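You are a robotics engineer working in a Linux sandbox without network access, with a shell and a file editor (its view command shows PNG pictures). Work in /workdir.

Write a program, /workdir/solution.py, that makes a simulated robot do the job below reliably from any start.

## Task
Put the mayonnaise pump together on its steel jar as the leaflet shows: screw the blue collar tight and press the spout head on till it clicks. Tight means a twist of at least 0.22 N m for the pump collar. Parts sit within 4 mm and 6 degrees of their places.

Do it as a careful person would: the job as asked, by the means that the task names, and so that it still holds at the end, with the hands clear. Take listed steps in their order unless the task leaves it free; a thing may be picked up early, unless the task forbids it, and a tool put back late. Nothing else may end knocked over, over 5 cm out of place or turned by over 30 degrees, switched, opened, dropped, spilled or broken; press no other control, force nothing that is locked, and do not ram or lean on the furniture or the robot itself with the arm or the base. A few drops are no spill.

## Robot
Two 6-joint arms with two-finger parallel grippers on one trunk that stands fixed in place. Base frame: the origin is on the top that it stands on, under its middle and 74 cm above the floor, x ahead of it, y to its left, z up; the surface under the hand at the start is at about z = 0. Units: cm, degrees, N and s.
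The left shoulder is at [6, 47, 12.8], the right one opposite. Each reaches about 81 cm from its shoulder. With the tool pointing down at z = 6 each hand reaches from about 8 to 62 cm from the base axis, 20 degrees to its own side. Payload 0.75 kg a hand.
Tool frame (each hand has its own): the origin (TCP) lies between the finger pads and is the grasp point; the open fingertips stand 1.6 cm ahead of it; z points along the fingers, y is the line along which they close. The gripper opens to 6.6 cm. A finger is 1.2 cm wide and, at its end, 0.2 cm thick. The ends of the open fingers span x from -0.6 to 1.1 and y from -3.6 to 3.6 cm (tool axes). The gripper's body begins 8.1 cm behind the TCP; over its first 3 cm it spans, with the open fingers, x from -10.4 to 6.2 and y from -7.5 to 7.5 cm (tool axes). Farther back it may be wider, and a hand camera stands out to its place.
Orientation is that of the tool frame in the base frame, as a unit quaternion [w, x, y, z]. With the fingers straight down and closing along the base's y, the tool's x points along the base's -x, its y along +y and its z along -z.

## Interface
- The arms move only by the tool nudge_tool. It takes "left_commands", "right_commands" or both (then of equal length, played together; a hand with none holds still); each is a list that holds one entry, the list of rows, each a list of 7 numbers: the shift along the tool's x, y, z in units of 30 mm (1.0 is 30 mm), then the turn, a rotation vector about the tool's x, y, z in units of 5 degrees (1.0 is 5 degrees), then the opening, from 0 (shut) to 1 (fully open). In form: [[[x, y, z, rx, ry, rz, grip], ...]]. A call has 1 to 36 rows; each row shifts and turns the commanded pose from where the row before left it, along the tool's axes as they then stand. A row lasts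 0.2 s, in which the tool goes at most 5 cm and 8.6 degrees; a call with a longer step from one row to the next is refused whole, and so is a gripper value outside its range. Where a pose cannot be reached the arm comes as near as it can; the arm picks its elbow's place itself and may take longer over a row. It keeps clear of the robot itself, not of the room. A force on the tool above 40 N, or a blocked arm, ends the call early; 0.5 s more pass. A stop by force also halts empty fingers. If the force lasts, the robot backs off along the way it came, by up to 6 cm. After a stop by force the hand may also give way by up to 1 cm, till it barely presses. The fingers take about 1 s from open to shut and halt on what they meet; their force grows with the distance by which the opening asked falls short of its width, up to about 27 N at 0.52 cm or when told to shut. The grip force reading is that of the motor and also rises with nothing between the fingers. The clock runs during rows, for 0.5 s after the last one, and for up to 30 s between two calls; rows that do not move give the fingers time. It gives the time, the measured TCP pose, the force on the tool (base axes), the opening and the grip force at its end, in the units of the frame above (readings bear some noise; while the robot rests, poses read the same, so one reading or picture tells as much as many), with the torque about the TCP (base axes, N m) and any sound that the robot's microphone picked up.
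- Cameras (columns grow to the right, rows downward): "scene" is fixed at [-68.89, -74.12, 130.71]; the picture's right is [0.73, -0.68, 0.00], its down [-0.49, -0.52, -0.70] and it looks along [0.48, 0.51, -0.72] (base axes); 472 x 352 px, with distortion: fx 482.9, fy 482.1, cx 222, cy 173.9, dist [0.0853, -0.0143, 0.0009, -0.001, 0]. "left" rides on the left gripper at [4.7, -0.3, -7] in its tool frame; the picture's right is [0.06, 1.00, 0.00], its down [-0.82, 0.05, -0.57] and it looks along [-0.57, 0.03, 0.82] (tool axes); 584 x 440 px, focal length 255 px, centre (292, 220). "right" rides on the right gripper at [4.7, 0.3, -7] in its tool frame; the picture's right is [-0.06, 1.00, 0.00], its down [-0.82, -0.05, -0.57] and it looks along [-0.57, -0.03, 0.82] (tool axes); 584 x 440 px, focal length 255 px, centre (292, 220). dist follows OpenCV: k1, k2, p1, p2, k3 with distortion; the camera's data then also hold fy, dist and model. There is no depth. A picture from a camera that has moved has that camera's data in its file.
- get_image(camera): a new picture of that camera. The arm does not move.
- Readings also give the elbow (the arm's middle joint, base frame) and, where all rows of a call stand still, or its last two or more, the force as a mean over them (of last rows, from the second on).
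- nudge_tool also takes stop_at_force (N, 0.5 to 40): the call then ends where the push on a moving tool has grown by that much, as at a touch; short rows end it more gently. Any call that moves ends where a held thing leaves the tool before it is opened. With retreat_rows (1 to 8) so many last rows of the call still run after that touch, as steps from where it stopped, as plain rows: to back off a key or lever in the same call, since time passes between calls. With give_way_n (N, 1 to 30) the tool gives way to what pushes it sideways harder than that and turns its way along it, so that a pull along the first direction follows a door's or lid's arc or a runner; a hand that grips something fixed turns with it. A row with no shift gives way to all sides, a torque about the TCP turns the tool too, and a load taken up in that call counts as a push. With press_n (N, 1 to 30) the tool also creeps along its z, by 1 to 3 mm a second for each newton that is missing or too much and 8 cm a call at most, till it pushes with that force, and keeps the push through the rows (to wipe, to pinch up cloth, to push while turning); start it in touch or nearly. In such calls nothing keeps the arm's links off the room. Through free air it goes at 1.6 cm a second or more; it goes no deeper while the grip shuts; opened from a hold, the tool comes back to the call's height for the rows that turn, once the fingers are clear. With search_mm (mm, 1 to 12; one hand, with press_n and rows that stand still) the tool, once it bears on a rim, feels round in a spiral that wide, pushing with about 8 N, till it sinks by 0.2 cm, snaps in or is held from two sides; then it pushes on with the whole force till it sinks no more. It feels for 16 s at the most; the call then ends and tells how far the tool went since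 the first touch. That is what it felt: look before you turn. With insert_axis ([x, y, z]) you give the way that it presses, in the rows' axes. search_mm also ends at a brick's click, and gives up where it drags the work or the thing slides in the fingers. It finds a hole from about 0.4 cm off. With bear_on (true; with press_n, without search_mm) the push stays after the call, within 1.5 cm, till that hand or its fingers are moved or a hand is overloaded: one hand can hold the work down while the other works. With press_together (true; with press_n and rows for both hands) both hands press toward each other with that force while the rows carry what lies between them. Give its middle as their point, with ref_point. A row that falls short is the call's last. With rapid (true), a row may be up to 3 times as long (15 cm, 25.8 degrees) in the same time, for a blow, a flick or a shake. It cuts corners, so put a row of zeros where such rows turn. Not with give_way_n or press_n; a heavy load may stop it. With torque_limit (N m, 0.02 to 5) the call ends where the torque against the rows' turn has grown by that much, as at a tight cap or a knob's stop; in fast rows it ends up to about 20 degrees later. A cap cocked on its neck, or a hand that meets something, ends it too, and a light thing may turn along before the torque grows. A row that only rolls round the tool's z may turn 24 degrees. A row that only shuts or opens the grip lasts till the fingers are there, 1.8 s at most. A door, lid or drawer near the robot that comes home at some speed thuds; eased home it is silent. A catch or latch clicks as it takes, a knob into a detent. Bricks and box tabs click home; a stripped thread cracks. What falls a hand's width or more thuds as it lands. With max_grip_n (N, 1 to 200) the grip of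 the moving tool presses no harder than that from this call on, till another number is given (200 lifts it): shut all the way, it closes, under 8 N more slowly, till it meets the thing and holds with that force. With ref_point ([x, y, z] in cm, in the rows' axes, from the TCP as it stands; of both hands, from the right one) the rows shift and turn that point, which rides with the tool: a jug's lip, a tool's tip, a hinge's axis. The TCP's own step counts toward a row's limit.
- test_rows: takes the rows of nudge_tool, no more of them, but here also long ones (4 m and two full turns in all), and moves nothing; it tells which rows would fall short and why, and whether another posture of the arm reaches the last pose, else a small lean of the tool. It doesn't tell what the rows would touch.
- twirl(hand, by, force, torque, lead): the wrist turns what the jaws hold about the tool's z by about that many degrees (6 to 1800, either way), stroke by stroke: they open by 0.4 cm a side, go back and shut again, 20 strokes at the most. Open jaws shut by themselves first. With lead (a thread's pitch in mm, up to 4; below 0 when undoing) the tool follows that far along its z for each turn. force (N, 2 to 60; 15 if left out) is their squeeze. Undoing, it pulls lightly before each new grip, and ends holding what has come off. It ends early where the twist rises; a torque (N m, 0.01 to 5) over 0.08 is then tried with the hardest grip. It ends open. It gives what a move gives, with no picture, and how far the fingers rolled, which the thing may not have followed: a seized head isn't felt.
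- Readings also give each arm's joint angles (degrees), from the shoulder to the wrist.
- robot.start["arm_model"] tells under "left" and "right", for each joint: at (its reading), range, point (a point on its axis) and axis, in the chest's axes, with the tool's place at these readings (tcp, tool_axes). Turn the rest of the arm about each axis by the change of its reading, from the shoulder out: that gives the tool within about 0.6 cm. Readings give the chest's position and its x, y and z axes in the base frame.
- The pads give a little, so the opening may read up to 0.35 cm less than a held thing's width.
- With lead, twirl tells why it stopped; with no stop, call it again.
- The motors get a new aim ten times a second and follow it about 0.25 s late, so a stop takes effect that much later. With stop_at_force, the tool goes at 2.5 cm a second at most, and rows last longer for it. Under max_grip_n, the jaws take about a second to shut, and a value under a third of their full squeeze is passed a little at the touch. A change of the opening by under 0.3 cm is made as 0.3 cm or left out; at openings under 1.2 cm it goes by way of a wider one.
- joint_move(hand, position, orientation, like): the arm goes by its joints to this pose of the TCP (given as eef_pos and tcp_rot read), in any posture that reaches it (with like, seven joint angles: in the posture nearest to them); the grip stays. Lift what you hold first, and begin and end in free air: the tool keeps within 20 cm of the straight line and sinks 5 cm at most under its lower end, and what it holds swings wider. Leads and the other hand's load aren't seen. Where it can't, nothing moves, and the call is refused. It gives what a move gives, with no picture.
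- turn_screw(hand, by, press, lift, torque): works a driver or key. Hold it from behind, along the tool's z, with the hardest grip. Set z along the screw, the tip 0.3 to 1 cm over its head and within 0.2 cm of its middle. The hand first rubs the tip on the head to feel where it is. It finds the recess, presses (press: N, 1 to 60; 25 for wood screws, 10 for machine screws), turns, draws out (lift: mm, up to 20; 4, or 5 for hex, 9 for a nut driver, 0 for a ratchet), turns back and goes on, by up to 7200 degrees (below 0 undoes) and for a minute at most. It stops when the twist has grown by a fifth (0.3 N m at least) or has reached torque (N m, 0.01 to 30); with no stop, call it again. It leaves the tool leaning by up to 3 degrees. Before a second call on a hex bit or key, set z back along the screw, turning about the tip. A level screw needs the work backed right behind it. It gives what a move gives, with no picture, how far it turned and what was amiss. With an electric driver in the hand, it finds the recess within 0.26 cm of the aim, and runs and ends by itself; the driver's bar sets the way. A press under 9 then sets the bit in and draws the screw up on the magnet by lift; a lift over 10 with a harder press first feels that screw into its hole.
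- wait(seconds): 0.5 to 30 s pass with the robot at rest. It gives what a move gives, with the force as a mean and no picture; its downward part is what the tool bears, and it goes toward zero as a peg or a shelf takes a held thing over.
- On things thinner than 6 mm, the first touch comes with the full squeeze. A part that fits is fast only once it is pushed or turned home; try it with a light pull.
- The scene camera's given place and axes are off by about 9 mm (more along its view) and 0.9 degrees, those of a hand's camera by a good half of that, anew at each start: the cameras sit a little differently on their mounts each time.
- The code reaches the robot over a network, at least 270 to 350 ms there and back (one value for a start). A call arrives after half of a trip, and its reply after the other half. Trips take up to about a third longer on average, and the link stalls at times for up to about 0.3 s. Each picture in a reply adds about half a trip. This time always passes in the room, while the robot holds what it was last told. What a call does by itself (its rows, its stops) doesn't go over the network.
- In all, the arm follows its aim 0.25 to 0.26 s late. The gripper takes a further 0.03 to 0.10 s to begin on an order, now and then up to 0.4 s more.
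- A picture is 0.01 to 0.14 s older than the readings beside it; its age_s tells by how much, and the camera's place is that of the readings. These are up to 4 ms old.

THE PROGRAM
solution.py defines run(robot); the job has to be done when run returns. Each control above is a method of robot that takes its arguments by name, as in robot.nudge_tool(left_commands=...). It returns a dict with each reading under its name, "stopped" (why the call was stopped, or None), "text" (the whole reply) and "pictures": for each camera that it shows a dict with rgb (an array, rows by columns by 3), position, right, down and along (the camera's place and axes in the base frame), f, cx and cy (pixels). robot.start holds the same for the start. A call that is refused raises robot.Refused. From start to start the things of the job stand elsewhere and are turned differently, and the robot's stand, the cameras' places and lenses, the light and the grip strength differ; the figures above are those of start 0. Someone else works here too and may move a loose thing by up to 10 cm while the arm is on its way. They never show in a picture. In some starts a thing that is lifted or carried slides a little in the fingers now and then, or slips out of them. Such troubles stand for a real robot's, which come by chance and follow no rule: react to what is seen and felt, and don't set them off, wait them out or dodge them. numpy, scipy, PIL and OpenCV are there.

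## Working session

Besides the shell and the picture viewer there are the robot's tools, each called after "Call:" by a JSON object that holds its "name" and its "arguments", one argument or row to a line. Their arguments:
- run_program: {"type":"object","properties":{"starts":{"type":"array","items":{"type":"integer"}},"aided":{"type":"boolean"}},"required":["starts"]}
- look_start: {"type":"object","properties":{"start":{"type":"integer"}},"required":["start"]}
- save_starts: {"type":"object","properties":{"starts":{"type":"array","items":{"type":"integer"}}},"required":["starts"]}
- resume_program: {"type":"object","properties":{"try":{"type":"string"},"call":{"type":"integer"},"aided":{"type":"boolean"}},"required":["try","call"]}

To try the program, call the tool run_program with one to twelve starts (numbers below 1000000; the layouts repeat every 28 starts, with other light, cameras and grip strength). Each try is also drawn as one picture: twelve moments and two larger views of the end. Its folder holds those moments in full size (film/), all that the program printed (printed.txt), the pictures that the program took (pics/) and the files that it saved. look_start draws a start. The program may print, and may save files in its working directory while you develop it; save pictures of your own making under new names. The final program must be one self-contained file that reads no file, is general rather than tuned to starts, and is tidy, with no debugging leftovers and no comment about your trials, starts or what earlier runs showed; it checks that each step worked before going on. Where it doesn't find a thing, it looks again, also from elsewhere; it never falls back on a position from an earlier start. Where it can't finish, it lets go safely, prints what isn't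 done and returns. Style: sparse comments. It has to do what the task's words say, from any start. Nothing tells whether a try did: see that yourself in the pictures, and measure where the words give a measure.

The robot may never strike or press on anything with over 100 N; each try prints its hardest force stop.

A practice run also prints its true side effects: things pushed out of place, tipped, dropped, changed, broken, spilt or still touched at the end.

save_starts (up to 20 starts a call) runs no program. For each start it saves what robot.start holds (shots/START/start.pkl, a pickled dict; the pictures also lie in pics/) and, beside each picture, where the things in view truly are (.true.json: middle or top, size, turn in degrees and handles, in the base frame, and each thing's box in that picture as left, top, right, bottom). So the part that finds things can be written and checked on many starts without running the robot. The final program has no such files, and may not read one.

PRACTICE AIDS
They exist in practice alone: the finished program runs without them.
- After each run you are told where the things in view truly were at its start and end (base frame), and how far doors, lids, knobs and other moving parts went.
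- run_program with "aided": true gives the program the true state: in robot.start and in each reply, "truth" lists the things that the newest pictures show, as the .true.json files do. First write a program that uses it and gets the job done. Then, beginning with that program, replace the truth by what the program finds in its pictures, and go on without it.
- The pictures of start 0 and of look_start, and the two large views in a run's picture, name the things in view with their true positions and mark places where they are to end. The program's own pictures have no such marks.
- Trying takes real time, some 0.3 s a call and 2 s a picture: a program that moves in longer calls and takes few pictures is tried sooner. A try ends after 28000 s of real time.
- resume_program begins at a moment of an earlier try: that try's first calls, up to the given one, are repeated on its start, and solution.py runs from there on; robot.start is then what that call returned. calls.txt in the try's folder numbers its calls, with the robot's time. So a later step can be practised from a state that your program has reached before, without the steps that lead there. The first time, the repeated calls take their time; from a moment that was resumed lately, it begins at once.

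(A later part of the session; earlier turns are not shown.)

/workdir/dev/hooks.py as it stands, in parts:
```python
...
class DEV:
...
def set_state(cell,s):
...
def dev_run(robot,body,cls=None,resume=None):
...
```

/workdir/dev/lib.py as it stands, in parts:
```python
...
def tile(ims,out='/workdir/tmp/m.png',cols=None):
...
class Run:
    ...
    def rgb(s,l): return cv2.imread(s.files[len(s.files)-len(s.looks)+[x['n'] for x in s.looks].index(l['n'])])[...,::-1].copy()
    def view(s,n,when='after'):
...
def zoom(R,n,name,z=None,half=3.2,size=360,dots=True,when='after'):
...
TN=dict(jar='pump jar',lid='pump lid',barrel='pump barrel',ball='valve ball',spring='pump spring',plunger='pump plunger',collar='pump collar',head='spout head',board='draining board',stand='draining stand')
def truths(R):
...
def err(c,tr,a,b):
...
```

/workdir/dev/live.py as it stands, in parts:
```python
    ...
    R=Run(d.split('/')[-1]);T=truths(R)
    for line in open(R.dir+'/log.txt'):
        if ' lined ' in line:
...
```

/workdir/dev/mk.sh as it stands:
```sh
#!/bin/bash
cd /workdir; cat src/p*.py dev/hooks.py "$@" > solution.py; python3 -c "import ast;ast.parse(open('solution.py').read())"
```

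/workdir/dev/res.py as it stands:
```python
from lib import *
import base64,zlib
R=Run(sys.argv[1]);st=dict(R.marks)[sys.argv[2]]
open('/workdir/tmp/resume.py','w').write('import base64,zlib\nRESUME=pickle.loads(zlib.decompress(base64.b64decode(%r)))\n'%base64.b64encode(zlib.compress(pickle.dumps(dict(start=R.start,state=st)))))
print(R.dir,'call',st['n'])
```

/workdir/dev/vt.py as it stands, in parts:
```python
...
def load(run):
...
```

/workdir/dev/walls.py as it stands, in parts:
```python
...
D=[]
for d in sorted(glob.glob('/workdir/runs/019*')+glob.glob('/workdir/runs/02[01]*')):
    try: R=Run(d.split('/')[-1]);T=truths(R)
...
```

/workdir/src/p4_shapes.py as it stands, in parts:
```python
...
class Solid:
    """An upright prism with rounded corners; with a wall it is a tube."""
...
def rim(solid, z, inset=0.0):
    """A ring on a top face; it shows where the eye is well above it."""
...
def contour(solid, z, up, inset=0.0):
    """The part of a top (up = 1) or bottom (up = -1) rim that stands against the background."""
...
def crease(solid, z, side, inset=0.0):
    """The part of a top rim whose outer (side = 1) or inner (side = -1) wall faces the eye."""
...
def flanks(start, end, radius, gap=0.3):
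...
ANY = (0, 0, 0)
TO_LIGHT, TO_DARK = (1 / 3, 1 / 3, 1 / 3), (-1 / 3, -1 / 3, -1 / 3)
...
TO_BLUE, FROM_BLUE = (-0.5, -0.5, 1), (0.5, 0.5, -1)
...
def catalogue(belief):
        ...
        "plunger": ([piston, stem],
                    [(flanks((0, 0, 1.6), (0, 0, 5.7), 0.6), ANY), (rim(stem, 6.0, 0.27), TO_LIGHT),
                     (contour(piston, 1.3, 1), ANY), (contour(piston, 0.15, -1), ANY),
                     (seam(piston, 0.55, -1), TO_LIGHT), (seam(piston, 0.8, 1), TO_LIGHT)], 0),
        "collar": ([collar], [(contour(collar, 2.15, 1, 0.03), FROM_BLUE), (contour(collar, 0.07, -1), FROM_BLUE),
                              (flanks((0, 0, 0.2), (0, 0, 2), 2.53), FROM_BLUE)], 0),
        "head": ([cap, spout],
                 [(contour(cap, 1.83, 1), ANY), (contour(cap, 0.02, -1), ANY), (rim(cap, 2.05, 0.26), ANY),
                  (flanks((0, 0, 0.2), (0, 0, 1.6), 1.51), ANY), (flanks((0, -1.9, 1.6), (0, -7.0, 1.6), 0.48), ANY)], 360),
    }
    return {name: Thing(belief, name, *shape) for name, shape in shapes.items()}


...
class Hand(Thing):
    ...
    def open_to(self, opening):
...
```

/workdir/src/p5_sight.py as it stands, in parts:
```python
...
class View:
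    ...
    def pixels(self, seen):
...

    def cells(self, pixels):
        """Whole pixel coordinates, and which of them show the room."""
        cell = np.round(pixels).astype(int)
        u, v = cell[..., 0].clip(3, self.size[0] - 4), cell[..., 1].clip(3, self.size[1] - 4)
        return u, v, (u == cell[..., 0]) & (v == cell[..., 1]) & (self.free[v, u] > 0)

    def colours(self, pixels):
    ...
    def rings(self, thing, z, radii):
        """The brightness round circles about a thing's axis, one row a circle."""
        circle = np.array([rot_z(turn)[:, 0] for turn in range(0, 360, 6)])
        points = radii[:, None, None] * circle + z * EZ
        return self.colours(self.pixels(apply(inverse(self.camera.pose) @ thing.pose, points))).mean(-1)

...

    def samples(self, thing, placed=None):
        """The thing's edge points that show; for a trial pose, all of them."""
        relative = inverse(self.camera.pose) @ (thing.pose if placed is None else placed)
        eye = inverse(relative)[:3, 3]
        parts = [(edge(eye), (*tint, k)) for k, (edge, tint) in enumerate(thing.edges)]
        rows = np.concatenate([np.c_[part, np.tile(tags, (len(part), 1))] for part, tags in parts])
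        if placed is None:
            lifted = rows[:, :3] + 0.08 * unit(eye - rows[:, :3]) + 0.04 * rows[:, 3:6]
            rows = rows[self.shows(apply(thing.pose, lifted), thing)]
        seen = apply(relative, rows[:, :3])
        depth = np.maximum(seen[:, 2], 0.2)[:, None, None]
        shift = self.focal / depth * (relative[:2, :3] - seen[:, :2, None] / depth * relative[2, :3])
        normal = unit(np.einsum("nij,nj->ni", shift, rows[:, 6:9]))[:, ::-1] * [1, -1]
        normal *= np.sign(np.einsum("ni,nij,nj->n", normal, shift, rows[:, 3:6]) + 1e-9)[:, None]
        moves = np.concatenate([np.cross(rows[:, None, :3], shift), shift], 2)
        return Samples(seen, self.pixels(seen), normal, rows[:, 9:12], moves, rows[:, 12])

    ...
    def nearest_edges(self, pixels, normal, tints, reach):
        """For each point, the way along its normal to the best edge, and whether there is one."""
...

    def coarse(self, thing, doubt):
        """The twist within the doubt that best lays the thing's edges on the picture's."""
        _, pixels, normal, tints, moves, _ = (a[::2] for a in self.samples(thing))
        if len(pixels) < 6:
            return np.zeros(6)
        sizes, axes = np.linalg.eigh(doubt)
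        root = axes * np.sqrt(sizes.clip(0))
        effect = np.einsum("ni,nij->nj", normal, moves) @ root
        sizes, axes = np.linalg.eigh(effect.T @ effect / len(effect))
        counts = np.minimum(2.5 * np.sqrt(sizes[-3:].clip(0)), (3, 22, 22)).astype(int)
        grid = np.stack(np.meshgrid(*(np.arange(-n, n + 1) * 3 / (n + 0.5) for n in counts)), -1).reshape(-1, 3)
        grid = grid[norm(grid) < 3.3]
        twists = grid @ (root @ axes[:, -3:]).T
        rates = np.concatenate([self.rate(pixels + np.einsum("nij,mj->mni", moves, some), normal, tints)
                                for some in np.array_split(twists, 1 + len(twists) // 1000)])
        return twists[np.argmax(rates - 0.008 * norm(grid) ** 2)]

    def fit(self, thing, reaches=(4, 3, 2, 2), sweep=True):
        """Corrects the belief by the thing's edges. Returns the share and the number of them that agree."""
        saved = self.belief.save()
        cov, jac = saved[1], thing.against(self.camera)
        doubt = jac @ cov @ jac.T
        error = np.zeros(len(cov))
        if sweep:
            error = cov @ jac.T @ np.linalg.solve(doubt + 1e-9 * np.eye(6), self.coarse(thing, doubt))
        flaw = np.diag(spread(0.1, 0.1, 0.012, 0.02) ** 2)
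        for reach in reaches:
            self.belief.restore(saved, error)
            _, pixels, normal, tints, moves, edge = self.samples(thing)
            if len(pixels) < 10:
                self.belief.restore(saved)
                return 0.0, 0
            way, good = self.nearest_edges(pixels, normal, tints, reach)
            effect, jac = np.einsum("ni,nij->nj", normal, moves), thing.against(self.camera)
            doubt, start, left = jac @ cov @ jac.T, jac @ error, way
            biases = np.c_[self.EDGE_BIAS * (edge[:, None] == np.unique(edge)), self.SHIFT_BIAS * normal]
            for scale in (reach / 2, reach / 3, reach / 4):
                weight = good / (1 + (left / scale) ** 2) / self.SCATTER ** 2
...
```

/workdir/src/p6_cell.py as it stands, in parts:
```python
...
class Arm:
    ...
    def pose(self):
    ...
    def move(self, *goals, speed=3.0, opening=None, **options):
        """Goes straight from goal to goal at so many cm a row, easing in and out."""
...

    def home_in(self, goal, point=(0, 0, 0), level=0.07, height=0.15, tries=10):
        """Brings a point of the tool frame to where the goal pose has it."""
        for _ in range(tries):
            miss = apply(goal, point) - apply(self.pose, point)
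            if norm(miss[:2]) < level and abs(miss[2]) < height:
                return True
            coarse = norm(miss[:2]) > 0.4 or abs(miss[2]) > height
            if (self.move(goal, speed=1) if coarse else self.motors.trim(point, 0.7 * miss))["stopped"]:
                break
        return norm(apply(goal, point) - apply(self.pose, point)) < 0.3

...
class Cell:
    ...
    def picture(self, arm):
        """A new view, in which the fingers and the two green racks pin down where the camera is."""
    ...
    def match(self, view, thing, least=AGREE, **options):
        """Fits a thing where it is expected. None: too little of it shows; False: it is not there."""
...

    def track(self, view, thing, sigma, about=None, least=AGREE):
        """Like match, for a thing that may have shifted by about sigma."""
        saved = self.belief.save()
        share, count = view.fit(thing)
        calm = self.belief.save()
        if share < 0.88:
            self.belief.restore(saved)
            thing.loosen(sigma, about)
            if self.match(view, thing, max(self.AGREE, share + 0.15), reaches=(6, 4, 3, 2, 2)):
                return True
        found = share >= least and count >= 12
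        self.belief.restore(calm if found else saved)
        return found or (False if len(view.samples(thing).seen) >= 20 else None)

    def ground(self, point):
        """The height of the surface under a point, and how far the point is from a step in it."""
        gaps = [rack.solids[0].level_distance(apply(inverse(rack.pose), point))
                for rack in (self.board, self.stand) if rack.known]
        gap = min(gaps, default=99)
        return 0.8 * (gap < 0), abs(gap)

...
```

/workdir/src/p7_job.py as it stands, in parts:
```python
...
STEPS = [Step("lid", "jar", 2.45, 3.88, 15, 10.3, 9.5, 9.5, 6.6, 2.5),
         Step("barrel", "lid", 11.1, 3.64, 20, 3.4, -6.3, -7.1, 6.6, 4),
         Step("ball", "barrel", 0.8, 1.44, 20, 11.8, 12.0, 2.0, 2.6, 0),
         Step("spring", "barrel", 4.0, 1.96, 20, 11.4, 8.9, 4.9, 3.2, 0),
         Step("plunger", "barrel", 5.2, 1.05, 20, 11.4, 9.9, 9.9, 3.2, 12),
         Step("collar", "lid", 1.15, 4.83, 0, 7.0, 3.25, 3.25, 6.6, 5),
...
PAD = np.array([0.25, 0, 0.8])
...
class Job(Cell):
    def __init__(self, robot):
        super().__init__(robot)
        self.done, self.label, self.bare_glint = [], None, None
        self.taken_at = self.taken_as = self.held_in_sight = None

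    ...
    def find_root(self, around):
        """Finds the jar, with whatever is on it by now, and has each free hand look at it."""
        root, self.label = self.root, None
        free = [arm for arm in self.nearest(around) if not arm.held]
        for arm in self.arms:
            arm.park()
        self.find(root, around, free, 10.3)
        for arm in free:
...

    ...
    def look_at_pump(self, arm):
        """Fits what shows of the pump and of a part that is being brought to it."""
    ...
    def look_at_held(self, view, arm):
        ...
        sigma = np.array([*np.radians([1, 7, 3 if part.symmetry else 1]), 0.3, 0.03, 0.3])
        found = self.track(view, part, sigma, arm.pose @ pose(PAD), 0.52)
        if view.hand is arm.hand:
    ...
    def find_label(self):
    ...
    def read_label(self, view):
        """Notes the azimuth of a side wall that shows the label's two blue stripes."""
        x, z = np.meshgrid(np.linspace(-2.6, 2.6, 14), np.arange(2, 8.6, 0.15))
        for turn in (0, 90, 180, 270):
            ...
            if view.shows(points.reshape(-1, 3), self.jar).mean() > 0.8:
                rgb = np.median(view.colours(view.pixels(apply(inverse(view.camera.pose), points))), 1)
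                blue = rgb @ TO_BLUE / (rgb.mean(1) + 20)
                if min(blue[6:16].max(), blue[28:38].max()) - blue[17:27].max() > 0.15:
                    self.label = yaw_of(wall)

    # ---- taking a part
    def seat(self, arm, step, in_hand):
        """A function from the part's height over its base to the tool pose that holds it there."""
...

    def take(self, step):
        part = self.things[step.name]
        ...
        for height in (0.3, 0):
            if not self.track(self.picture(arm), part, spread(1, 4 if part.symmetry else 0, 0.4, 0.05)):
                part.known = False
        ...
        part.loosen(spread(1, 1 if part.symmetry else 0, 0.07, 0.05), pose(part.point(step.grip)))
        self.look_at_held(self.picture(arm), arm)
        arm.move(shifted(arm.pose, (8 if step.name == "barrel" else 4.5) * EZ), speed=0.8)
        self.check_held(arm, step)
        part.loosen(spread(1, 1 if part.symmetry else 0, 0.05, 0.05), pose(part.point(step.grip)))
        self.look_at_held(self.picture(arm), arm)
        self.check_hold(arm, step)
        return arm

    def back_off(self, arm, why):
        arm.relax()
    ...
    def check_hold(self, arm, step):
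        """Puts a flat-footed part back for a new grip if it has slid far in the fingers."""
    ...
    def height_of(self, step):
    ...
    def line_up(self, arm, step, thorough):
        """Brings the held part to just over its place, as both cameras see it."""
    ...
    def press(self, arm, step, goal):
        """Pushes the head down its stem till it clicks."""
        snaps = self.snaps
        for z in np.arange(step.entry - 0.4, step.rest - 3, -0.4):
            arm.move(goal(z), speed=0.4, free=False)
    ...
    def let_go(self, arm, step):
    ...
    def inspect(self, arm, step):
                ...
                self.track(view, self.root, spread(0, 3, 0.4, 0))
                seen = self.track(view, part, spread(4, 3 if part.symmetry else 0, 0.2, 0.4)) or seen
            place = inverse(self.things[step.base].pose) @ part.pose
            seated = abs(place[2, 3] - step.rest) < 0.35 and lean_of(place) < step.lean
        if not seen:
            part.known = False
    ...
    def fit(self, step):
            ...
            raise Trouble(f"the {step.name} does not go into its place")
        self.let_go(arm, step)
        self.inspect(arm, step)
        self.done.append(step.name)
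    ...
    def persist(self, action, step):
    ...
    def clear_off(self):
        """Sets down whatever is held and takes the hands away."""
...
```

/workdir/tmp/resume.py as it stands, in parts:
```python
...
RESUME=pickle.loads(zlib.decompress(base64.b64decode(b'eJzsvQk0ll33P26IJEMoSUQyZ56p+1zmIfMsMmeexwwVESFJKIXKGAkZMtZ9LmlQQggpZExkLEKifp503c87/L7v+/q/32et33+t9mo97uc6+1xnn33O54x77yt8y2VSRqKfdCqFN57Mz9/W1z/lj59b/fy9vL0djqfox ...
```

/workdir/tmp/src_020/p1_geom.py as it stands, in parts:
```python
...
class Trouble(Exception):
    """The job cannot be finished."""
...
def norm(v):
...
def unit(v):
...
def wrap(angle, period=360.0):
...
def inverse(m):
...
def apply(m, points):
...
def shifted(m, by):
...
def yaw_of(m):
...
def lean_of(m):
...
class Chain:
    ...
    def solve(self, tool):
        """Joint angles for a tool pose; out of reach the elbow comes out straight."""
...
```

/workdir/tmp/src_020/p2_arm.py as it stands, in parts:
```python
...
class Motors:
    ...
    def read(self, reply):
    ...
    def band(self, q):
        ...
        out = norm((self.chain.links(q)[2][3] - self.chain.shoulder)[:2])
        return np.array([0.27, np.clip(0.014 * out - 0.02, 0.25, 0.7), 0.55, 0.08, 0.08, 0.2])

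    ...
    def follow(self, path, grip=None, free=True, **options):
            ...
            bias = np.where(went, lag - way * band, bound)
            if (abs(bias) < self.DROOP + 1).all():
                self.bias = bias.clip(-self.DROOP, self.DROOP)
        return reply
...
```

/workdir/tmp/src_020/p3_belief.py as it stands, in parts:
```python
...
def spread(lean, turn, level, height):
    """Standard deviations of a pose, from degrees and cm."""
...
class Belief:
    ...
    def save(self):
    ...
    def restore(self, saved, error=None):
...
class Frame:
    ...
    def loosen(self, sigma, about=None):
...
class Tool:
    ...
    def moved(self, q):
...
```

View /workdir/tmp/m.png

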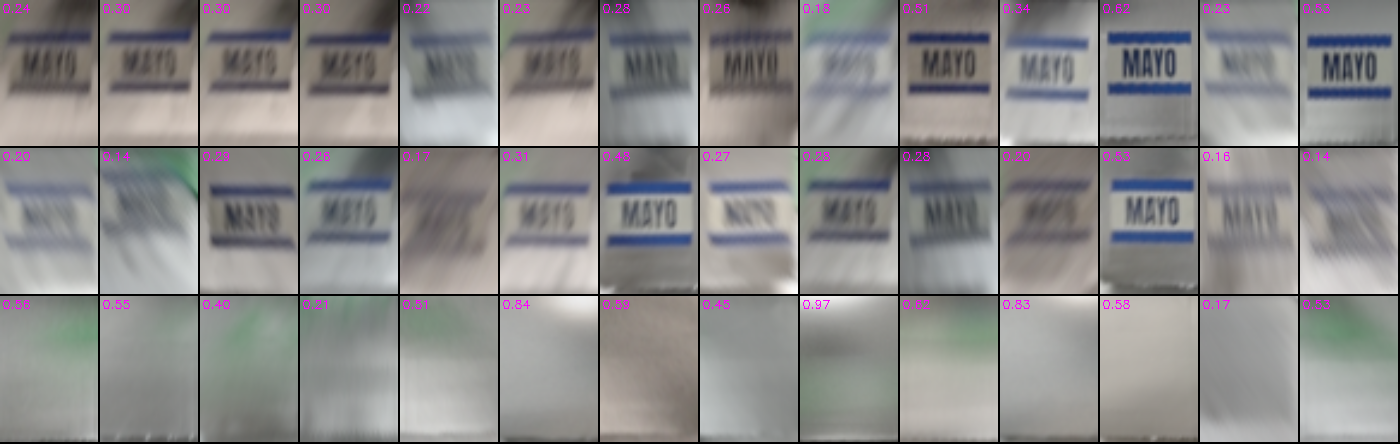

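```bash
cd /workdir/dev && cat > a.py <<'E'
from lib import *
D=pickle.load(open('/workdir/tmp/walls.pkl','rb'));ok=[d for d in D if d['sh'][10:54,7:34].mean()>.8]
def score(d,k,gap,mode):
    red=np.log(np.median(d['rgb'][10:58,7:34,0],1)+5)
    dip=(np.minimum(red[:-2*k],red[2*k:]) if mode else (red[:-2*k]+red[2*k:])/2)-red[k:-k]
    return np.minimum(dip[:-gap],dip[gap:]).max()
for mode in (0,1):
  for k in (4,5):
    for gap in (21,22,23):
        for fmin in (.2,):
            a=np.array([score(d,k,gap,mode) for d in ok if d['label'] and d['f']>fmin]);b=np.array([score(d,k,gap,mode) for d in ok if not d['label'] and d['f']>fmin])
            print(mode,k,gap,len(a),len(b),np.percentile(a,[0,5,20,50]),np.sort(b)[-4:])
for r in sorted({d['run'] for d in ok}): print(r[1:],np.sort([score(d,4,22,0) for d in ok if d['label'] and d['f']>.2 and d['run']==r])[-3:],end='; ')
E
python3 a.py
```

```text
0 4 21 249 616 [0.19 0.27 0.53 0.92] [0.04 0.04 0.04 0.05]
0 4 22 249 616 [0.19 0.28 0.55 0.99] [0.04 0.04 0.04 0.05]
0 4 23 249 616 [0.19 0.25 0.48 0.83] [0.04 0.05 0.05 0.05]
0 5 21 249 616 [0.22 0.3  0.56 0.94] [0.05 0.06 0.06 0.06]
0 5 22 249 616 [0.22 0.32 0.57 1.03] [0.05 0.06 0.06 0.06]
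0 5 23 249 616 [0.22 0.3  0.54 0.88] [0.05 0.06 0.06 0.06]
1 4 21 249 616 [0.   0.13 0.38 0.76] [0.02 0.02 0.02 0.02]
1 4 22 249 616 [0.01 0.13 0.39 0.77] [0.02 0.02 0.02 0.02]
1 4 23 249 616 [-0.07  0.1   0.29  0.66] [0.02 0.02 0.03 0.03]
1 5 21 249 616 [-0.03  0.13  0.39  0.77] [0.02 0.03 0.03 0.04]
1 5 22 249 616 [-0.03  0.13  0.39  0.79] [0.02 0.03 0.03 0.03]
1 5 23 249 616 [-0.07  0.13  0.37  0.73] [0.02 0.03 0.05 0.05]
19_start12 [2.06 2.13 2.14]; 19_start16 [1.66]; 19_start21 [1.51 1.52 1.61]; 19_start3 [1.76 1.85 1.93]; 19_start33 [1.82 1.83 1.89]; 19_start35 [1.9  1.9  1.91]; 20_start12 [2.13 2.14 2.14]; 20_start16 [1.77 1.92 1.92]; 20_start21 [0.84 0.84 0.89]; 20_start36 [0.73 0.79 0.89]; 20_start37 [1.04 1.06 1.15]; 20_start39 [2.05 2.05 2.06]; 20_start41 [0.49 0.5  0.9 ]; 20_start42 [1.91 1.93 1.98]; 21_start16 [1.94 1.94 1.94]; 21_start36 [0.73 0.77 0.89]; 21_start43 [1.47 1.53 1.61]; 21_start44 [1.77 1.78 1.79]; 21_start45 [0.71 0.77 0.8 ]; 21_start46 [1.2  1.22 1.22]; 21_start47 [1.24 1.26 1.3 ]; 21_start48 [0.66 0.67 0.68]; 21_start49 [1.11 1.57 1.61]; 21_start50 [0.53 0.53 0.87]; 21_start51 [0.56 0.57 0.59]; 21_start52 [0.64 0.64 0.67]; 
```

```bash
cd /workdir && python3 - <<'E'
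def sub(f,a,b,n=1):
    s=open(f).read();assert s.count(a)>=1,(f,a);open(f,'w').write(s.replace(a,b,n))
J='src/p7_job.py';C='src/p6_cell.py';M='src/p2_arm.py'
sub(J,'''shows the label's two blue stripes."""''','''shows the label's two dark stripes."""''')
sub(J,"np.arange(2, 8.6, 0.15))","np.arange(2, 9.2, 0.15))")
sub(J,"""                rgb = np.median(view.colours(view.pixels(apply(inverse(view.camera.pose), points))), 1)
                blue = rgb @ TO_BLUE / (rgb.mean(1) + 20)
                if min(blue[6:16].max(), blue[28:38].max()) - blue[17:27].max() > 0.15:
                    self.label = yaw_of(wall)
""","""                red = np.log(np.median(view.colours(view.project(points))[..., 0], 1) + 5)
                dips = (red[:-10] + red[10:]) / 2 - red[5:-5]
                contrast = np.minimum(dips[:-22], dips[22:]).max()
                if contrast > self.label_contrast:
                    self.label, self.label_contrast = yaw_of(wall), contrast
""")
sub(J,"        root, self.label = self.root, None\n","        root, self.label, self.label_contrast = self.root, None, 0.15\n")
sub(J,"        self.done, self.label, self.bare_glint = [], None, None\n","        self.done = []\n        self.label = self.label_contrast = self.bare_glint = None\n")
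S='src/p5_sight.py'
sub(S,"    def cells(self",'''    def project(self, points):
        return self.pixels(apply(inverse(self.camera.pose), points))

    def cells(self''')
sub(S,"return self.colours(self.pixels(apply(inverse(self.camera.pose) @ thing.pose, points))).mean(-1)","return self.colours(self.project(apply(thing.pose, points))).mean(-1)")
sub(M,"0.25, 0.7), 0.55,","0.25, 0.7), 0.47,")
sub(M,"""            if (abs(bias) < self.DROOP + 1).all():
                self.bias = bias.clip(-self.DROOP, self.DROOP)""","""            if (abs(bias) < self.DROOP + 1).all():
                self.bias += (0.6 if len(path) < 4 else 1) * (bias.clip(-self.DROOP, self.DROOP) - self.bias)""")
sub(C,"level=0.07, height=0.15, tries=10","level=0.07, height=0.2, tries=10")
sub(C,"        return norm(apply(goal, point) - apply(self.pose, point)) < 0.3","        return norm(apply(goal, point) - apply(self.pose, point)) < 0.4")
E
sed -i 's/self.bias += (0.6/self.bias = self.bias + (0.6/' src/p2_arm.py
cat > dev/seq.py <<'E'
# replays the looks of a line-up with the present models
from lib import *
def replay(R,n0,n1,patch=None):
    c=R.cell;ls=[l for l in R.looks if n0<=l['n']<=n1];set_state(c,ls[0]['before'])
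    if patch: patch(c)
    out=[]
    for l in ls:
        for a,q,o in zip(c.arms,l['before']['q'],l['before']['opening']):
            a.motors.q=q;a.motors.opening=o;a.tool.moved(q);a.hand.open_to(o)
        c.robot.get_image=lambda camera,l=l:dict(pictures={camera:{**l['pic'],'rgb':R.rgb(l)}})
        DEV.looks=[dict(fits=[])]
        out.append((l['n'],c.look_at_pump(c.arms[l['side']=='right']),DEV.looks[0]['fits']))
    return out
def lineups(R,name):
    "first and last look of each line-up"
    res=[];L=open(R.dir+'/log.txt').read().split('\n');last=None
    for line in L:
        if ' lined ' in line:
            n=int(line[1:line.index(']')]);ls=[l for l in R.looks if l['n']<=n];k=len(ls)-1
            if name not in ls[k]['after']['held']: continue
            while name in ls[k-1]['after']['held'] and any(f[0]==('jar' if name=='lid' else 'lid') for f in ls[k-1]['fits']) and len(ls)-k<5: k-=1
            res.append((ls[k]['n'],ls[-1]['n']))
    return res[:1]
RUNS=[d.split('/')[-1] for d in sorted(glob.glob('/workdir/runs/02[01]*'))]
E
cat > dev/a.py <<'E'
from seq import *
jar=Solid(1.35, 0, 10.3, half=(5.5, 5.5), wall=0.15)
V={'old':[(crease(jar, 10.3, 1), TO_DARK), (crease(jar, 10.3, -1, 0.17), TO_LIGHT)],
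 'both':[(crease(jar, 10.3, 1), TO_DARK), (crease(jar, 10.3, -1, 0.17), TO_LIGHT),(crease(jar, 10.3, 1, 0.17), TO_LIGHT)],
 'both.22':[(crease(jar, 10.3, 1), TO_DARK), (crease(jar, 10.3, -1, 0.17), TO_LIGHT),(crease(jar, 10.3, 1, 0.22), TO_LIGHT)],
 'inner':[(crease(jar, 10.3, -1, 0.17), TO_LIGHT),(crease(jar, 10.3, 1, 0.17), TO_LIGHT)]}
E={k:[] for k in V};S={k:[] for k in V}
for r in RUNS:
    R=Run(r);T=truths(R)
    for n0,n1 in lineups(R,'lid'):
        for k,e in V.items():
            R.cell.jar.edges=e;o=replay(R,n0,n1);E[k].append(err(R.cell,T[n1],'lid','jar'));S[k]+=[max(f[1] for f in x[2] if f[0]=='jar') for x in o if x[1] is not None]
for k in V:
    e=np.array(E[k]);print(k,len(e),e.mean(0),e.std(0),np.sort(norm(e[:,:2]))[-4:],np.percentile(S[k],[0,5,20,50]))
E
cd dev; time python3 a.py
```

```text
Traceback (most recent call last):
  File "/workdir/dev/a.py", line 12, in <module>
    R.cell.jar.edges=e;o=replay(R,n0,n1);E[k].append(err(R.cell,T[n1],'lid','jar'));S[k]+=[max(f[1] for f in x[2] if f[0]=='jar') for x in o if x[1] is not None]
                         ~~~~~~^^^^^^^^^
  File "/workdir/dev/seq.py", line 12, in replay
    out.append((l['n'],c.look_at_pump(c.arms[l['side']=='right']),DEV.looks[0]['fits']))
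                       ~~~~~~~~~~~~~~^^^^^^^^^^^^^^^^^^^^^^^^^^^^
  File "<string>", line 1132, in look_at_pump
  File "<string>", line 1169, in read_label
TypeError: '>' not supported between instances of 'float' and 'NoneType'

real	0m0.673s
user	0m0.782s
sys	0m0.068s
```

```bash
cd /workdir && python3 - <<'E'
def sub(f,a,b,n=1):
    s=open(f).read();assert s.count(a)>=1,(f,a);open(f,'w').write(s.replace(a,b,n))
J='src/p7_job.py'
sub(J,"        self.done = []\n        self.label = self.label_contrast = self.bare_glint = None\n","        self.done, self.label_contrast = [], 0\n        self.label = self.bare_glint = None\n")
sub(J,"self.root, None, 0.15","self.root, None, 0")
sub(J,"if contrast > self.label_contrast:","if contrast > max(self.label_contrast, 0.15):")
E
cd dev; time python3 a.py
```

```text
old 20 [0.02 0.05 0.15] [0.05 0.06 0.04] [0.13 0.14 0.17 0.18] [0.6  0.68 0.81 0.9 ]
both 20 [0.01 0.05 0.13] [0.06 0.06 0.05] [0.12 0.14 0.17 0.2 ] [0.76 0.81 0.87 0.93]
both.22 20 [0.02 0.05 0.14] [0.06 0.06 0.05] [0.13 0.14 0.16 0.21] [0.76 0.82 0.87 0.93]
inner 20 [0.01 0.03 0.1 ] [0.05 0.06 0.05] [0.11 0.13 0.15 0.17] [0.87 0.9  0.94 0.98]
real	0m59.796s
user	1m47.313s
sys	0m1.204s
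```

```bash
cd /workdir && python3 - <<'E'
def sub(f,a,b,n=1):
    s=open(f).read();assert s.count(a)>=1,(f,a);open(f,'w').write(s.replace(a,b,n))
sub('src/p4_shapes.py',"[(crease(jar, 10.3, 1), TO_DARK), (crease(jar, 10.3, -1, 0.17), TO_LIGHT)]","[(rim(jar, 10.3, 0.17), TO_LIGHT)]")
E
cat > dev/a.py <<'E'
from seq import *
cap=Solid(1.5,0,1.85)
base=[(contour(cap, 1.83, 1), ANY), (contour(cap, 0.02, -1), ANY),(flanks((0, 0, 0.2), (0, 0, 1.6), 1.51), ANY), (flanks((0, -1.9, 1.6), (0, -7.0, 1.6), 0.48,.2), ANY)]
names=['top','bottom','flank','spout']
extra={'rim':(rim(cap,2.05,.26),ANY),'near':(crease(cap,2.05,1,.26),ANY),'cham':(crease(cap,1.83,1),TO_DARK),'chamA':(crease(cap,1.83,1),ANY),'nearD':(crease(cap,2.05,1,.26),TO_DARK)}
st={}
for r in RUNS:
    if '021_start49' in r: continue
    R=Run(r)
    for l in R.looks:
        f=[f for f in l['fits'] if f[0]=='head']
        if not f or max(x[1] for x in f)<.6: continue
        v=R.view(l['n']);h=R.cell.things['head']
        if not h.known: continue
        kind='far' if norm(v.camera.at-h.at)>20 else 'held' if v.arm.held else 'near'
        for k,e in list(zip(names,base))+list(extra.items()):
            h.edges=[e];s=v.samples(h)
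            if len(s.seen)<3: continue
            w,g=v.nearest_edges(s.pixels,s.normal,s.tints,2);ok=g&(abs(w)<1.1)
            st.setdefault((kind,k),[]).append((ok.mean(),len(ok),np.median(w[g]*s.seen[g,2]/v.focal) if g.any() else np.nan))
for k in sorted(st):
    a=np.array(st[k]);print(k,len(a),'n %.0f'%a[:,1].mean(),np.percentile(a[:,0],[5,25,50]),'bias %.3f sd %.3f'%(np.nanmean(a[:,2]),np.nanstd(a[:,2])))
E
cd dev; time python3 a.py
```

```text
('far', 'bottom') 66 n 21 [0.23 0.5  0.73] bias 0.001 sd 0.054
('far', 'cham') 60 n 15 [0.   0.25 0.6 ] bias 0.057 sd 0.064
('far', 'chamA') 60 n 15 [0.18 0.32 0.67] bias 0.055 sd 0.054
('far', 'flank') 64 n 6 [0.5  0.67 0.8 ] bias 0.004 sd 0.023
('far', 'near') 55 n 14 [0.   0.49 0.68] bias -0.040 sd 0.062
('far', 'nearD') 55 n 14 [0.   0.16 0.44] bias -0.031 sd 0.053
('far', 'rim') 60 n 29 [0.   0.59 0.75] bias 0.008 sd 0.059
('far', 'spout') 66 n 48 [0.45 0.76 0.9 ] bias -0.042 sd 0.045
('far', 'top') 59 n 17 [0.48 0.79 1.  ] bias -0.004 sd 0.036
('held', 'bottom') 61 n 14 [0.69 0.79 0.86] bias 0.005 sd 0.005
('held', 'cham') 61 n 11 [0. 0. 0.] bias 0.058 sd 0.011
('held', 'chamA') 61 n 11 [0. 0. 0.] bias 0.047 sd 0.024
('held', 'near') 61 n 11 [0.5  0.73 0.83] bias -0.004 sd 0.008
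('held', 'nearD') 61 n 11 [0.18 0.36 0.5 ] bias -0.003 sd 0.009
('held', 'rim') 61 n 29 [0.57 0.71 0.81] bias -0.002 sd 0.008
('held', 'spout') 61 n 34 [0.5  0.82 0.92] bias -0.004 sd 0.011
('held', 'top') 61 n 16 [0.44 0.67 0.75] bias -0.010 sd 0.011
('near', 'bottom') 47 n 15 [0.69 0.74 0.79] bias 0.009 sd 0.020
('near', 'cham') 47 n 18 [0.   0.08 0.2 ] bias 0.051 sd 0.009
('near', 'chamA') 47 n 18 [0.   0.06 0.2 ] bias 0.052 sd 0.009
('near', 'flank') 47 n 10 [0.7 0.8 0.9] bias 0.008 sd 0.007
('near', 'near') 47 n 16 [0.45 0.73 1.  ] bias -0.017 sd 0.011
('near', 'nearD') 47 n 16 [0.45 0.65 1.  ] bias -0.016 sd 0.011
('near', 'rim') 47 n 40 [0.5  0.69 0.8 ] bias -0.015 sd 0.009
('near', 'spout') 47 n 39 [0.66 0.95 1.  ] bias -0.003 sd 0.006
('near', 'top') 47 n 28 [0.78 0.91 1.  ] bias -0.003 sd 0.015
real	0m11.155s
user	0m10.338s
sys	0m0.459s
```

```bash
cd /workdir && python3 - <<'E'
def sub(f,a,b,n=1):
    s=open(f).read();assert s.count(a)>=1,(f,a);open(f,'w').write(s.replace(a,b,n))
J='src/p7_job.py';C='src/p6_cell.py';S='src/p4_shapes.py'
sub(S,"""(flanks((0, 0, 0.2), (0, 0, 1.6), 1.51), ANY), (flanks((0, -1.9, 1.6), (0, -7.0, 1.6), 0.48), ANY)], 360),""",
"""(flanks((0, 0, 0.2), (0, 0, 1.6), 1.51), ANY), (flanks((0, -1.9, 1.6), (0, -7, 1.6), 0.47, 0.2), ANY)], 360),""")
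V='src/p5_sight.py'
sub(V,'''    def samples(self, thing, placed=None):
        """The thing's edge points that show; for a trial pose, all of them."""''','''    def samples(self, thing, placed=None, which=slice(None)):
        """The thing's edge points that show; for a trial pose, all of them."""''')
sub(V,"enumerate(thing.edges)]","enumerate(thing.edges[which])]")
sub(V,"def coarse(self, thing, doubt):","def coarse(self, samples, doubt):")
sub(V,"(a[::2] for a in self.samples(thing))","(a[::2] for a in samples)")
sub(V,"that best lays the thing's edges on the picture's","that best lays the edge points on the picture's edges")
sub(V,"sweep=True):","sweep=True, which=slice(None)):")
sub(V,"""            error = cov @ jac.T @ np.linalg.solve(doubt + 1e-9 * np.eye(6), self.coarse(thing, doubt))""","""            twist = self.coarse(self.samples(thing, which=which), doubt)
            error = cov @ jac.T @ np.linalg.solve(doubt + 1e-9 * np.eye(6), twist)""")
sub(V,"edge = self.samples(thing)\n","edge = self.samples(thing, which=which)\n")
s=open(C).read();a=s.index("    def track(");b=s.index("    def ground(")
s=s[:a]+'''    def track(self, view, thing, sigma, about=None, least=AGREE, **options):
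        """Like match, for a thing that may have shifted by about sigma."""
        saved = self.belief.save()
        share, count = view.fit(thing, **options)
        calm = self.belief.save()
        if share < 0.88:
            self.belief.restore(saved)
            thing.loosen(sigma, about)
            if self.match(view, thing, max(self.AGREE, share + 0.15), reaches=(6, 4, 3, 2, 2), **options):
                return True
        found = share >= least and count >= 12
        self.belief.restore(calm if found else saved)
        return found or (False if len(view.samples(thing).seen) >= 20 else None)

    def follow(self, view, part, *args):
        """Tracks a part. The head's round cap fits at any turn, so its spout is then tracked by itself."""
        found = self.track(view, part, *args)
        if found and part.name == "head":
            self.track(view, part, spread(0, 8, 0, 0), which=slice(-1, None))
        return found

'''+s[b:]
open(C,'w').write(s)
sub(J,"found = self.track(view, part, sigma, arm.pose @ pose(PAD), 0.52)","found = self.follow(view, part, sigma, arm.pose @ pose(PAD), 0.52)")
sub(J,"if not self.track(self.picture(arm), part, spread(1, 4","if not self.follow(self.picture(arm), part, spread(1, 4")
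sub(J,"seen = self.track(view, part, spread(4, 3","seen = self.follow(view, part, spread(4, 3")
sub(J,"""            seated = abs(place[2, 3] - step.rest) < 0.35 and lean_of(place) < step.lean
""","""            askew = step.name == "head" and abs(wrap(yaw_of(place), 90)) > 2.5
            seated = abs(place[2, 3] - step.rest) < 0.35 and lean_of(place) < step.lean and not askew
""")
sub(J,"    def take(self, step):","    def grip(self, step):")
sub(J,"""        self.look_at_held(self.picture(arm), arm)
        arm.move(shifted(arm.pose, (8 if""","""        self.look_at_held(self.picture(arm), arm)
        return arm

    def lift(self, arm, step):
        part = arm.held
        arm.move(shifted(arm.pose, (8 if""")
sub(J,"""        self.check_hold(arm, step)
        return arm

    def back_off""","""        self.check_hold(arm, step)

    def back_off""")
sub(J,"""        for z in np.arange(step.entry - 0.4, step.rest - 3, -0.4):""","""        for z in np.arange(min(step.entry - 0.4, self.height_of(step)), step.rest - 3, -0.4):""")
s=open(J).read();a=s.index("    def fit(");b=s.index("        self.let_go(arm, step)\n        self.inspect")
s=s[:a]+'''    def bring(self, arm, step):
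        self.lift(arm, step)
        for attempt in range(4):
            goal = self.line_up(arm, step, attempt > 0 or step.name == "lid")
            if (self.press if step.name == "head" else self.lower)(arm, step, goal):
                return
            arm.move(goal(step.entry + 2.5), speed=0.8, free=False)
            arm.held.loosen(spread(3, 2 if arm.held.symmetry else 0, 0.1, 0.2), arm.pose @ pose(PAD))
        raise Trouble(f"the {step.name} does not go into its place")

    def fit(self, step):
        part = self.things[step.name]
        if step.name == "head":
            self.find_label()
        on_stem = step.name == "head" and part.parent is self.lid
        arm = self.grip(step)
        if on_stem and self.height_of(step) > 5:
            self.press(arm, step, self.seat(arm, step, lambda: part.value))
        else:
            self.bring(arm, step)
'''+s[b:]
open(J,'w').write(s)
E
cat > dev/a.py <<'E'
from seq import *
R=Run('021_start49');T=truths(R);c=R.cell
for n in (385,397,403,424,427,433,435,436,458,459):
    v=R.view(n);h=c.things['head'];y0=yaw_of(h.pose);DEV.looks=[dict(fits=[])]
    c.track(v,h,spread(0,8,0,0),which=slice(-1,None))
    print(n,'%.1f -> %.1f'%(y0,yaw_of(h.pose)),T[n]['spout head']['yaw'],DEV.looks[0]['fits'])
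bad=0;tot=0
for r in RUNS:
    if '021_start49' in r: continue
    R=Run(r);T=truths(R);c=R.cell
    for l in R.looks:
        f=[f for f in l['fits'] if f[0]=='head']
        if not f or max(x[1] for x in f)<.6: continue
        v=R.view(l['n']);h=c.things['head']
        if not h.known: continue
        y0=yaw_of(h.pose);DEV.looks=[dict(fits=[])];c.track(v,h,spread(0,8,0,0),which=slice(-1,None));tot+=1
        if abs(wrap(yaw_of(h.pose)-y0))>1: print(r,l['n'],'%.1f -> %.1f'%(y0,yaw_of(h.pose)),T[l['n']]['spout head']['yaw'],DEV.looks[0]['fits'])
print(tot)
E
cd dev; time python3 a.py
```

```text
385 -91.3 -> -79.5 -80.0 [('head', 0.22, 8), ('head', 1.0, 41)]
397 -91.0 -> -80.0 -80.0 [('head', 0.24, 10), ('head', 0.92, 44)]
403 -90.9 -> -79.9 -80.0 [('head', 0.18, 7), ('head', 0.89, 39)]
424 -90.3 -> -74.7 -76.0 [('head', 0.15, 6), ('head', 1.0, 48)]
427 -90.2 -> -75.3 -76.0 [('head', 0.2, 8), ('head', 0.85, 40)]
433 -90.2 -> -90.2 -76.0 [('head', 0.1, 4), ('head', 0.12, 5)]
435 -114.7 -> -104.0 -103.0 [('head', 0.16, 6), ('head', 0.8, 36)]
436 -114.9 -> -94.1 -103.0 [('head', 0.35, 13), ('head', 0.97, 29)]
458 -114.1 -> -104.0 -104.0 [('head', 0.26, 7), ('head', 0.97, 31)]
459 -114.1 -> -99.8 -104.0 [('head', 0.34, 17), ('head', 0.94, 44)]
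174
real	0m11.407s
user	0m21.886s
sys	0m0.290s
```

```bash
cd /workdir && python3 - <<'E'
def sub(f,a,b,n=1):
    s=open(f).read();assert s.count(a)>=1,(f,a);open(f,'w').write(s.replace(a,b,n))
C='src/p6_cell.py'
sub(C,'''if found and part.name == "head":''','''if found and part.name == "head" and unit(view.camera.at - part.at)[2] > 0.75:''')
sub(C,"so its spout is then tracked by itself.","so from above its spout is tracked apart.")
E
cd dev && python3 res.py 021_start49 end && cat > t.py <<'E'
def body(c):
    c.label_contrast=0;c.done.remove('head');c.persist(c.fit,STEPS[-1]);c.clear_off()
    for l in DEV.lines: print(l[:150])
def run(robot): dev_run(robot,body,Job,RESUME)
E
cd .. && dev/mk.sh dev/full.py tmp/resume.py dev/t.py; tail -3 runs/021_start49/calls.txt | cut -c1-100
```

```text
/workdir/runs/021_start49 call 461
460 947.3 s nudge_tool
461 953.2 s nudge_tool
462 953.6 s get_image
```

Call:
{"name": "resume_program", "arguments": {
  "try": "021_start49",
  "call": 461,
  "aided": true
}}

```text
start 49: the program ran to its end; ended at 988 s after 18 calls; force stops 0; side effects: none; picture: runs/023_start49/film.png
truly, at the start (base frame, cm): pump jar middle [13.9, -8.0, 5.2], turned -115.0 degrees; pump lid middle [14.0, 24.5, 2.5], turned -87.0 degrees; pump barrel middle [14.1, -28.0, 6.5], turned -90.0 degrees; pump spring middle [14.1, -22.0, 3.3], turned -90.0 degrees; pump plunger middle [7.6, -28.1, 3.8], turned -90.0 degrees; pump collar middle [4.0, 24.0, 1.9], turned -87.0 degrees; spout head middle [11.2, 13.9, 1.9], turned -87.0 degrees; draining stand middle [11.1, -25.0, 2.7], turned -90.0 degrees; mayonnaise pump leaflet middle [39.6, -4.2, 13.3], turned -100.0 degrees; green t-shirt middle [34.2, -72.8, 4.4],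 its own corners (two of the hem, then the upper outer ends) [[24.7, -73.7, 0.5], [35.2, -70.8, 0.2], [26.1, -85.7, 1.2], [27.2, -66.8, 0.1]], the middle of its top edge [45.3, -76.0, 0.5], 12% lying open
truly, at the end (base frame, cm): pump jar middle [13.8, -8.0, 5.2], turned -116.0 degrees; pump lid middle [13.8, -8.0, 11.2], turned -115.0 degrees; pump collar middle [13.8, -8.0, 13.0], turned -86.0 degrees; spout head middle [10.7, -6.6, 18.1], turned -114.0 degrees; draining stand middle [11.1, -25.1, 2.7], turned -90.0 degrees; draining board middle [10.8, 20.9, 0.4], turned -88.0 degrees; mayonnaise pump leaflet middle [39.6, -4.2, 13.3], turned -100.0 degrees
truly, parts that move: brown delivery carton left bottom flap turns from 90 (shut) to 0 (open) degrees: 0 at the start, 0 to 0 on the way, 0 at the end; brown delivery carton front bottom flap turns from 90 (shut) to 0 (open) degrees: 0 at the start, 0 to 0 on the way, 0 at the end
[461] == head 0 t=953
[461] grasp right az 126 tilt 0 head [14.04 -7.7  17.06] yaw -114.1 lean 0.8
[463] look right right hand 0.84/84 stand 0.96/22 head 0.37/54 head 0.78/115 head 0.88/44
[468] look right right hand 0.88/88 stand 0.97/34 board 0.69/52 head 0.84/123 head 0.86/127 head 0.92/46
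[470] look right stand 0.97/35 board 0.82/31 head 0.78/63 head 0.79/65 head 0.84/16 head 0.84/16
[471] lowered head True [ 0.13 -0.2   7.64] lean 0.2 yaw 0.5 F [1.7 4.6 1. ]
[476] look right right hand 0.83/83 stand 1.00/16 lid 1.00/74 head 0.81/119 head 0.83/121 head 0.90/45
[477] look left left hand 0.93/93 board 1.00/102 lid 1.00/10 head 0.00/0 head 0.00/0
[477] inspected head [-0.03 -0.03  7.61] lean 0.3 yaw 1.2
```

```bash
cd /workdir && cat > dev/ends.py <<'E'
from lib import *
for r in sys.argv[1:]:
  for d in sorted(glob.glob(f'/workdir/runs/{r}*')):
    R=Run(d.split('/')[-1]);T=truths(R);t=T[max(T)];L=open(d+'/log.txt').read()
    g=lambda k:t.get(TN[k],dict(centre=[np.nan]*3,yaw=np.nan))
    j=np.array(g('jar')['centre'])
    import re
    tq=re.findall(r'stroke True q5 \S+ tq (\S+)',L);rg=re.findall(r'rings \S+ (\S+) (\S+)',L);rg=np.array(rg,float)
    print(d.split('/')[-1],' '.join('%s %.1f/%.1f/%s'%(k[:3],norm((g(k)['centre']-j)[:2]),g(k)['centre'][2],g(k).get('tilt')) for k in('lid','barrel','spring','plunger','collar','head')),'yaw %.0f'%wrap(g('head')['yaw']-g('jar')['yaw']),'tq',tq,'ball %.1f spr %.1f'%(rg[0,0]/rg[1,0],rg[-1,1]/rg[2,1]) if len(rg)>3 else '',len(rg)//3)
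E
cd dev; python3 ends.py 021
```

```text
021_start16 lid 0.1/11.2/0 bar 0.1/8.1/0 spr 0.2/9.8/0 plu 0.1/15.3/0 col 0.1/13.0/0 hea 3.5/18.2/2 yaw 1 tq ['0.52'] ball 2.5 spr 3.7 2
021_start36 lid 0.3/11.2/0 bar 0.2/8.1/0 spr 0.1/9.8/0 plu 0.2/15.3/0 col 0.3/13.0/0 hea 3.6/18.1/2 yaw 1 tq ['0.51'] ball 2.1 spr 3.9 2
021_start43 lid 0.1/11.2/0 bar 0.1/8.1/0 spr 0.2/9.8/0 plu 0.1/15.3/0 col 0.1/13.0/0 hea 3.4/18.1/3 yaw 3 tq ['0.58'] ball 2.3 spr 2.7 2
021_start44 lid 0.2/11.2/0 bar 0.2/8.1/0 spr 0.2/9.8/0 plu 0.2/15.3/0 col 0.2/13.0/0 hea 3.5/18.2/2 yaw 0 tq ['0.49'] ball 2.8 spr 3.7 2
021_start45 lid 0.1/11.2/0 bar 0.1/8.1/0 spr 0.2/9.8/0 plu 0.2/15.3/0 col 0.1/13.0/0 hea 14.1/1.9/0 yaw 6 tq ['0.49'] ball 1.8 spr 2.7 2
021_start46 lid 0.2/11.2/0 bar 0.2/8.1/0 spr 0.3/9.8/0 plu 0.3/15.3/3 col 0.2/13.0/0 hea 3.7/18.0/3 yaw 0 tq ['0.54'] ball 2.5 spr 2.7 2
021_start47 lid 0.1/11.2/0 bar 0.1/8.1/0 spr 0.1/9.8/0 plu 0.1/15.3/0 col 0.1/13.0/0 hea 3.2/18.2/3 yaw -1 tq ['0.48'] ball 2.0 spr 3.0 2
021_start48 lid 0.0/11.2/0 bar 0.1/8.1/0 spr 0.2/9.8/0 plu 0.1/15.3/2 col 0.0/13.0/0 hea 3.6/18.0/3 yaw 2 tq ['0.52'] ball 2.2 spr 2.9 2
021_start49 lid 0.0/11.2/0 bar 0.0/8.1/0 spr 0.2/9.8/0 plu 0.0/15.3/0 col 0.0/13.0/0 hea 3.4/18.0/5 yaw 12 tq ['0.50'] ball 2.2 spr 2.4 2
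021_start50 lid 0.1/11.2/0 bar 0.1/8.1/0 spr 0.2/9.8/0 plu 0.2/15.3/0 col 0.1/13.0/0 hea 3.3/18.1/2 yaw 2 tq ['0.51'] ball 1.3 spr 1.6 2
021_start51 lid 0.1/11.2/0 bar 0.1/8.1/0 spr 22.7/3.3/0 plu 28.5/3.8/0 col 23.0/1.9/0 hea 11.4/1.9/0 yaw 5 tq [] ball 0.6 spr 0.5 2
021_start52 lid 0.0/11.2/0 bar 0.1/8.1/0 spr 0.1/9.8/0 plu 0.1/15.3/0 col 0.0/13.0/0 hea 3.3/18.1/2 yaw -1 tq ['0.61'] ball 2.0 spr 2.7 2
```

```bash
cd /workdir/dev && cat > a.py <<'E'
from lib import *
ims=[]
for name in ('021_start50','021_start51','021_start45'):
    R=Run(name);seen=set()
    for line in open(R.dir+'/log.txt'):
        if ' rings ' in line:
            n=int(line[1:line.index(']')]);print(name[-2:],line.strip(),end='; ')
            if n not in seen: seen.add(n);ims.append(zoom(R,n,'barrel',z=11.4,half=2.6,size=280,dots=False))
tile(ims,cols=6);print()
E
python3 a.py; cd ..; for d in runs/021*; do grep -h -A30 "== head" $d/log.txt | grep -E "grasp|lowered|lined" | tail -3 | cut -d']' -f2- | sed 's/head \[.*//; s/in hand.*//' | tr '\n' ' '; grep "lowered head" $d/log.txt | cut -d']' -f2-;  done
```

```text
50 [179] rings 3.20 61.3 4.13; 50 [179] rings 2.90 48.9 8.82; 50 [179] rings 9.80 61.2 6.59; 50 [218] rings 3.20 130.5 4.55; 50 [218] rings 2.90 51.2 8.34; 50 [218] rings 9.80 93.1 10.77; 51 [139] rings 3.20 28.7 3.02; 51 [139] rings 2.90 47.4 7.08; 51 [139] rings 9.80 46.4 5.21; 51 [142] rings 3.20 53.9 1.41; 51 [142] rings 2.90 33.7 2.92; 51 [142] rings 9.80 82.4 2.70; 45 [151] rings 3.20 53.2 1.16; 45 [151] rings 2.90 29.5 2.43; 45 [151] rings 9.80 70.2 2.61; 45 [187] rings 3.20 31.2 1.10; 45 [187] rings 2.90 30.9 4.72; 45 [187] rings 9.80 64.7 6.92; 
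 grasp left az -25 tilt 10   lined [0.05 0.01 8.99] lean 0.0 yaw -0.2   lowered head True [0.1  0.01 7.59] lean 2.1 yaw 0.1 F [-1.3  0.4 12.9]  lowered head True [0.1  0.01 7.59] lean 2.1 yaw 0.1 F [-1.3  0.4 12.9]
 grasp left az -22 tilt 0   lined [0.06 0.05 9.09] lean 0.2 yaw -0.0   lowered head True [0.07 0.01 7.63] lean 1.7 yaw 0.2 F [ 0.  -0.4  9.1]  lowered head True [0.07 0.01 7.63] lean 1.7 yaw 0.2 F [ 0.  -0.4  9.1]
 grasp left az -26 tilt 0   lined [-0.06  0.1   9.05] lean 0.4 yaw 0.2   lowered head True [ 0.01 -0.15  7.56] lean 2.1 yaw 0.4 F [ 2.  -5.3 16.2]  lowered head True [ 0.01 -0.15  7.56] lean 2.1 yaw 0.4 F [ 2.  -5.3 16.2]
 grasp left az -26 tilt 10   lined [-0.08  0.02  9.21] lean 0.2 yaw 0.2   lowered head True [0.06 0.03 7.64] lean 1.5 yaw -0.1 F [-1.7  2.6  7.3]  lowered head True [0.06 0.03 7.64] lean 1.5 yaw -0.1 F [-1.7  2.6  7.3]
 grasp left az -27 tilt 0   lined [-0.07 -0.06  9.06] lean 0.1 yaw -0.0   lowered head True [-0.06 -0.09  7.54] lean 1.6 yaw 0.1 F [-0.9  7.4  5.2]  lowered head True [-0.06 -0.09  7.54] lean 1.6 yaw 0.1 F [-0.9  7.4  5.2]
 grasp left az -31 tilt 0   lined [ 0.09 -0.02  9.13] lean 0.0 yaw 0.4   lowered head True [-0.14 -0.02  7.63] lean 2.1 yaw -0.2 F [-0.6  1.  12.5]  lowered head True [-0.14 -0.02  7.63] lean 2.1 yaw -0.2 F [-0.6  1.  12.5]
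 grasp left az -31 tilt 5   lined [ 0.05 -0.03  9.15] lean 0.8 yaw -2.0   lowered head True [ 0.02 -0.07  7.7 ] lean 1.9 yaw -0.0 F [ 0.4  5.  10.2]  lowered head True [ 0.02 -0.07  7.7 ] lean 1.9 yaw -0.0 F [ 0.4  5.  10.2]
 grasp left az -31 tilt 15   lined [-0.   -0.08  9.22] lean 0.3 yaw 0.1   lowered head True [ 0.27 -0.27  7.62] lean 3.3 yaw -0.1 F [-1.2  9.5 11.4]  lowered head True [ 0.27 -0.27  7.62] lean 3.3 yaw -0.1 F [-1.2  9.5 11.4]
 grasp left az -19 tilt 0   lined [-0.03  0.02  9.01] lean 0.1 yaw -0.1   lowered head True [-0.1  -0.06  7.6 ] lean 1.4 yaw -0.2 F [ 1.5 -3.3 12.1]  lowered head True [-0.1  -0.06  7.6 ] lean 1.4 yaw -0.2 F [ 1.5 -3.3 12.1]
 grasp left az -24 tilt 0   lined [ 0.   -0.09  9.19] lean 0.6 yaw 0.0   lowered head True [ 0.   -0.04  7.63] lean 1.8 yaw 0.0 F [-1.4  5.7  6.9]  lowered head True [ 0.   -0.04  7.63] lean 1.8 yaw 0.0 F [-1.4  5.7  6.9]
```

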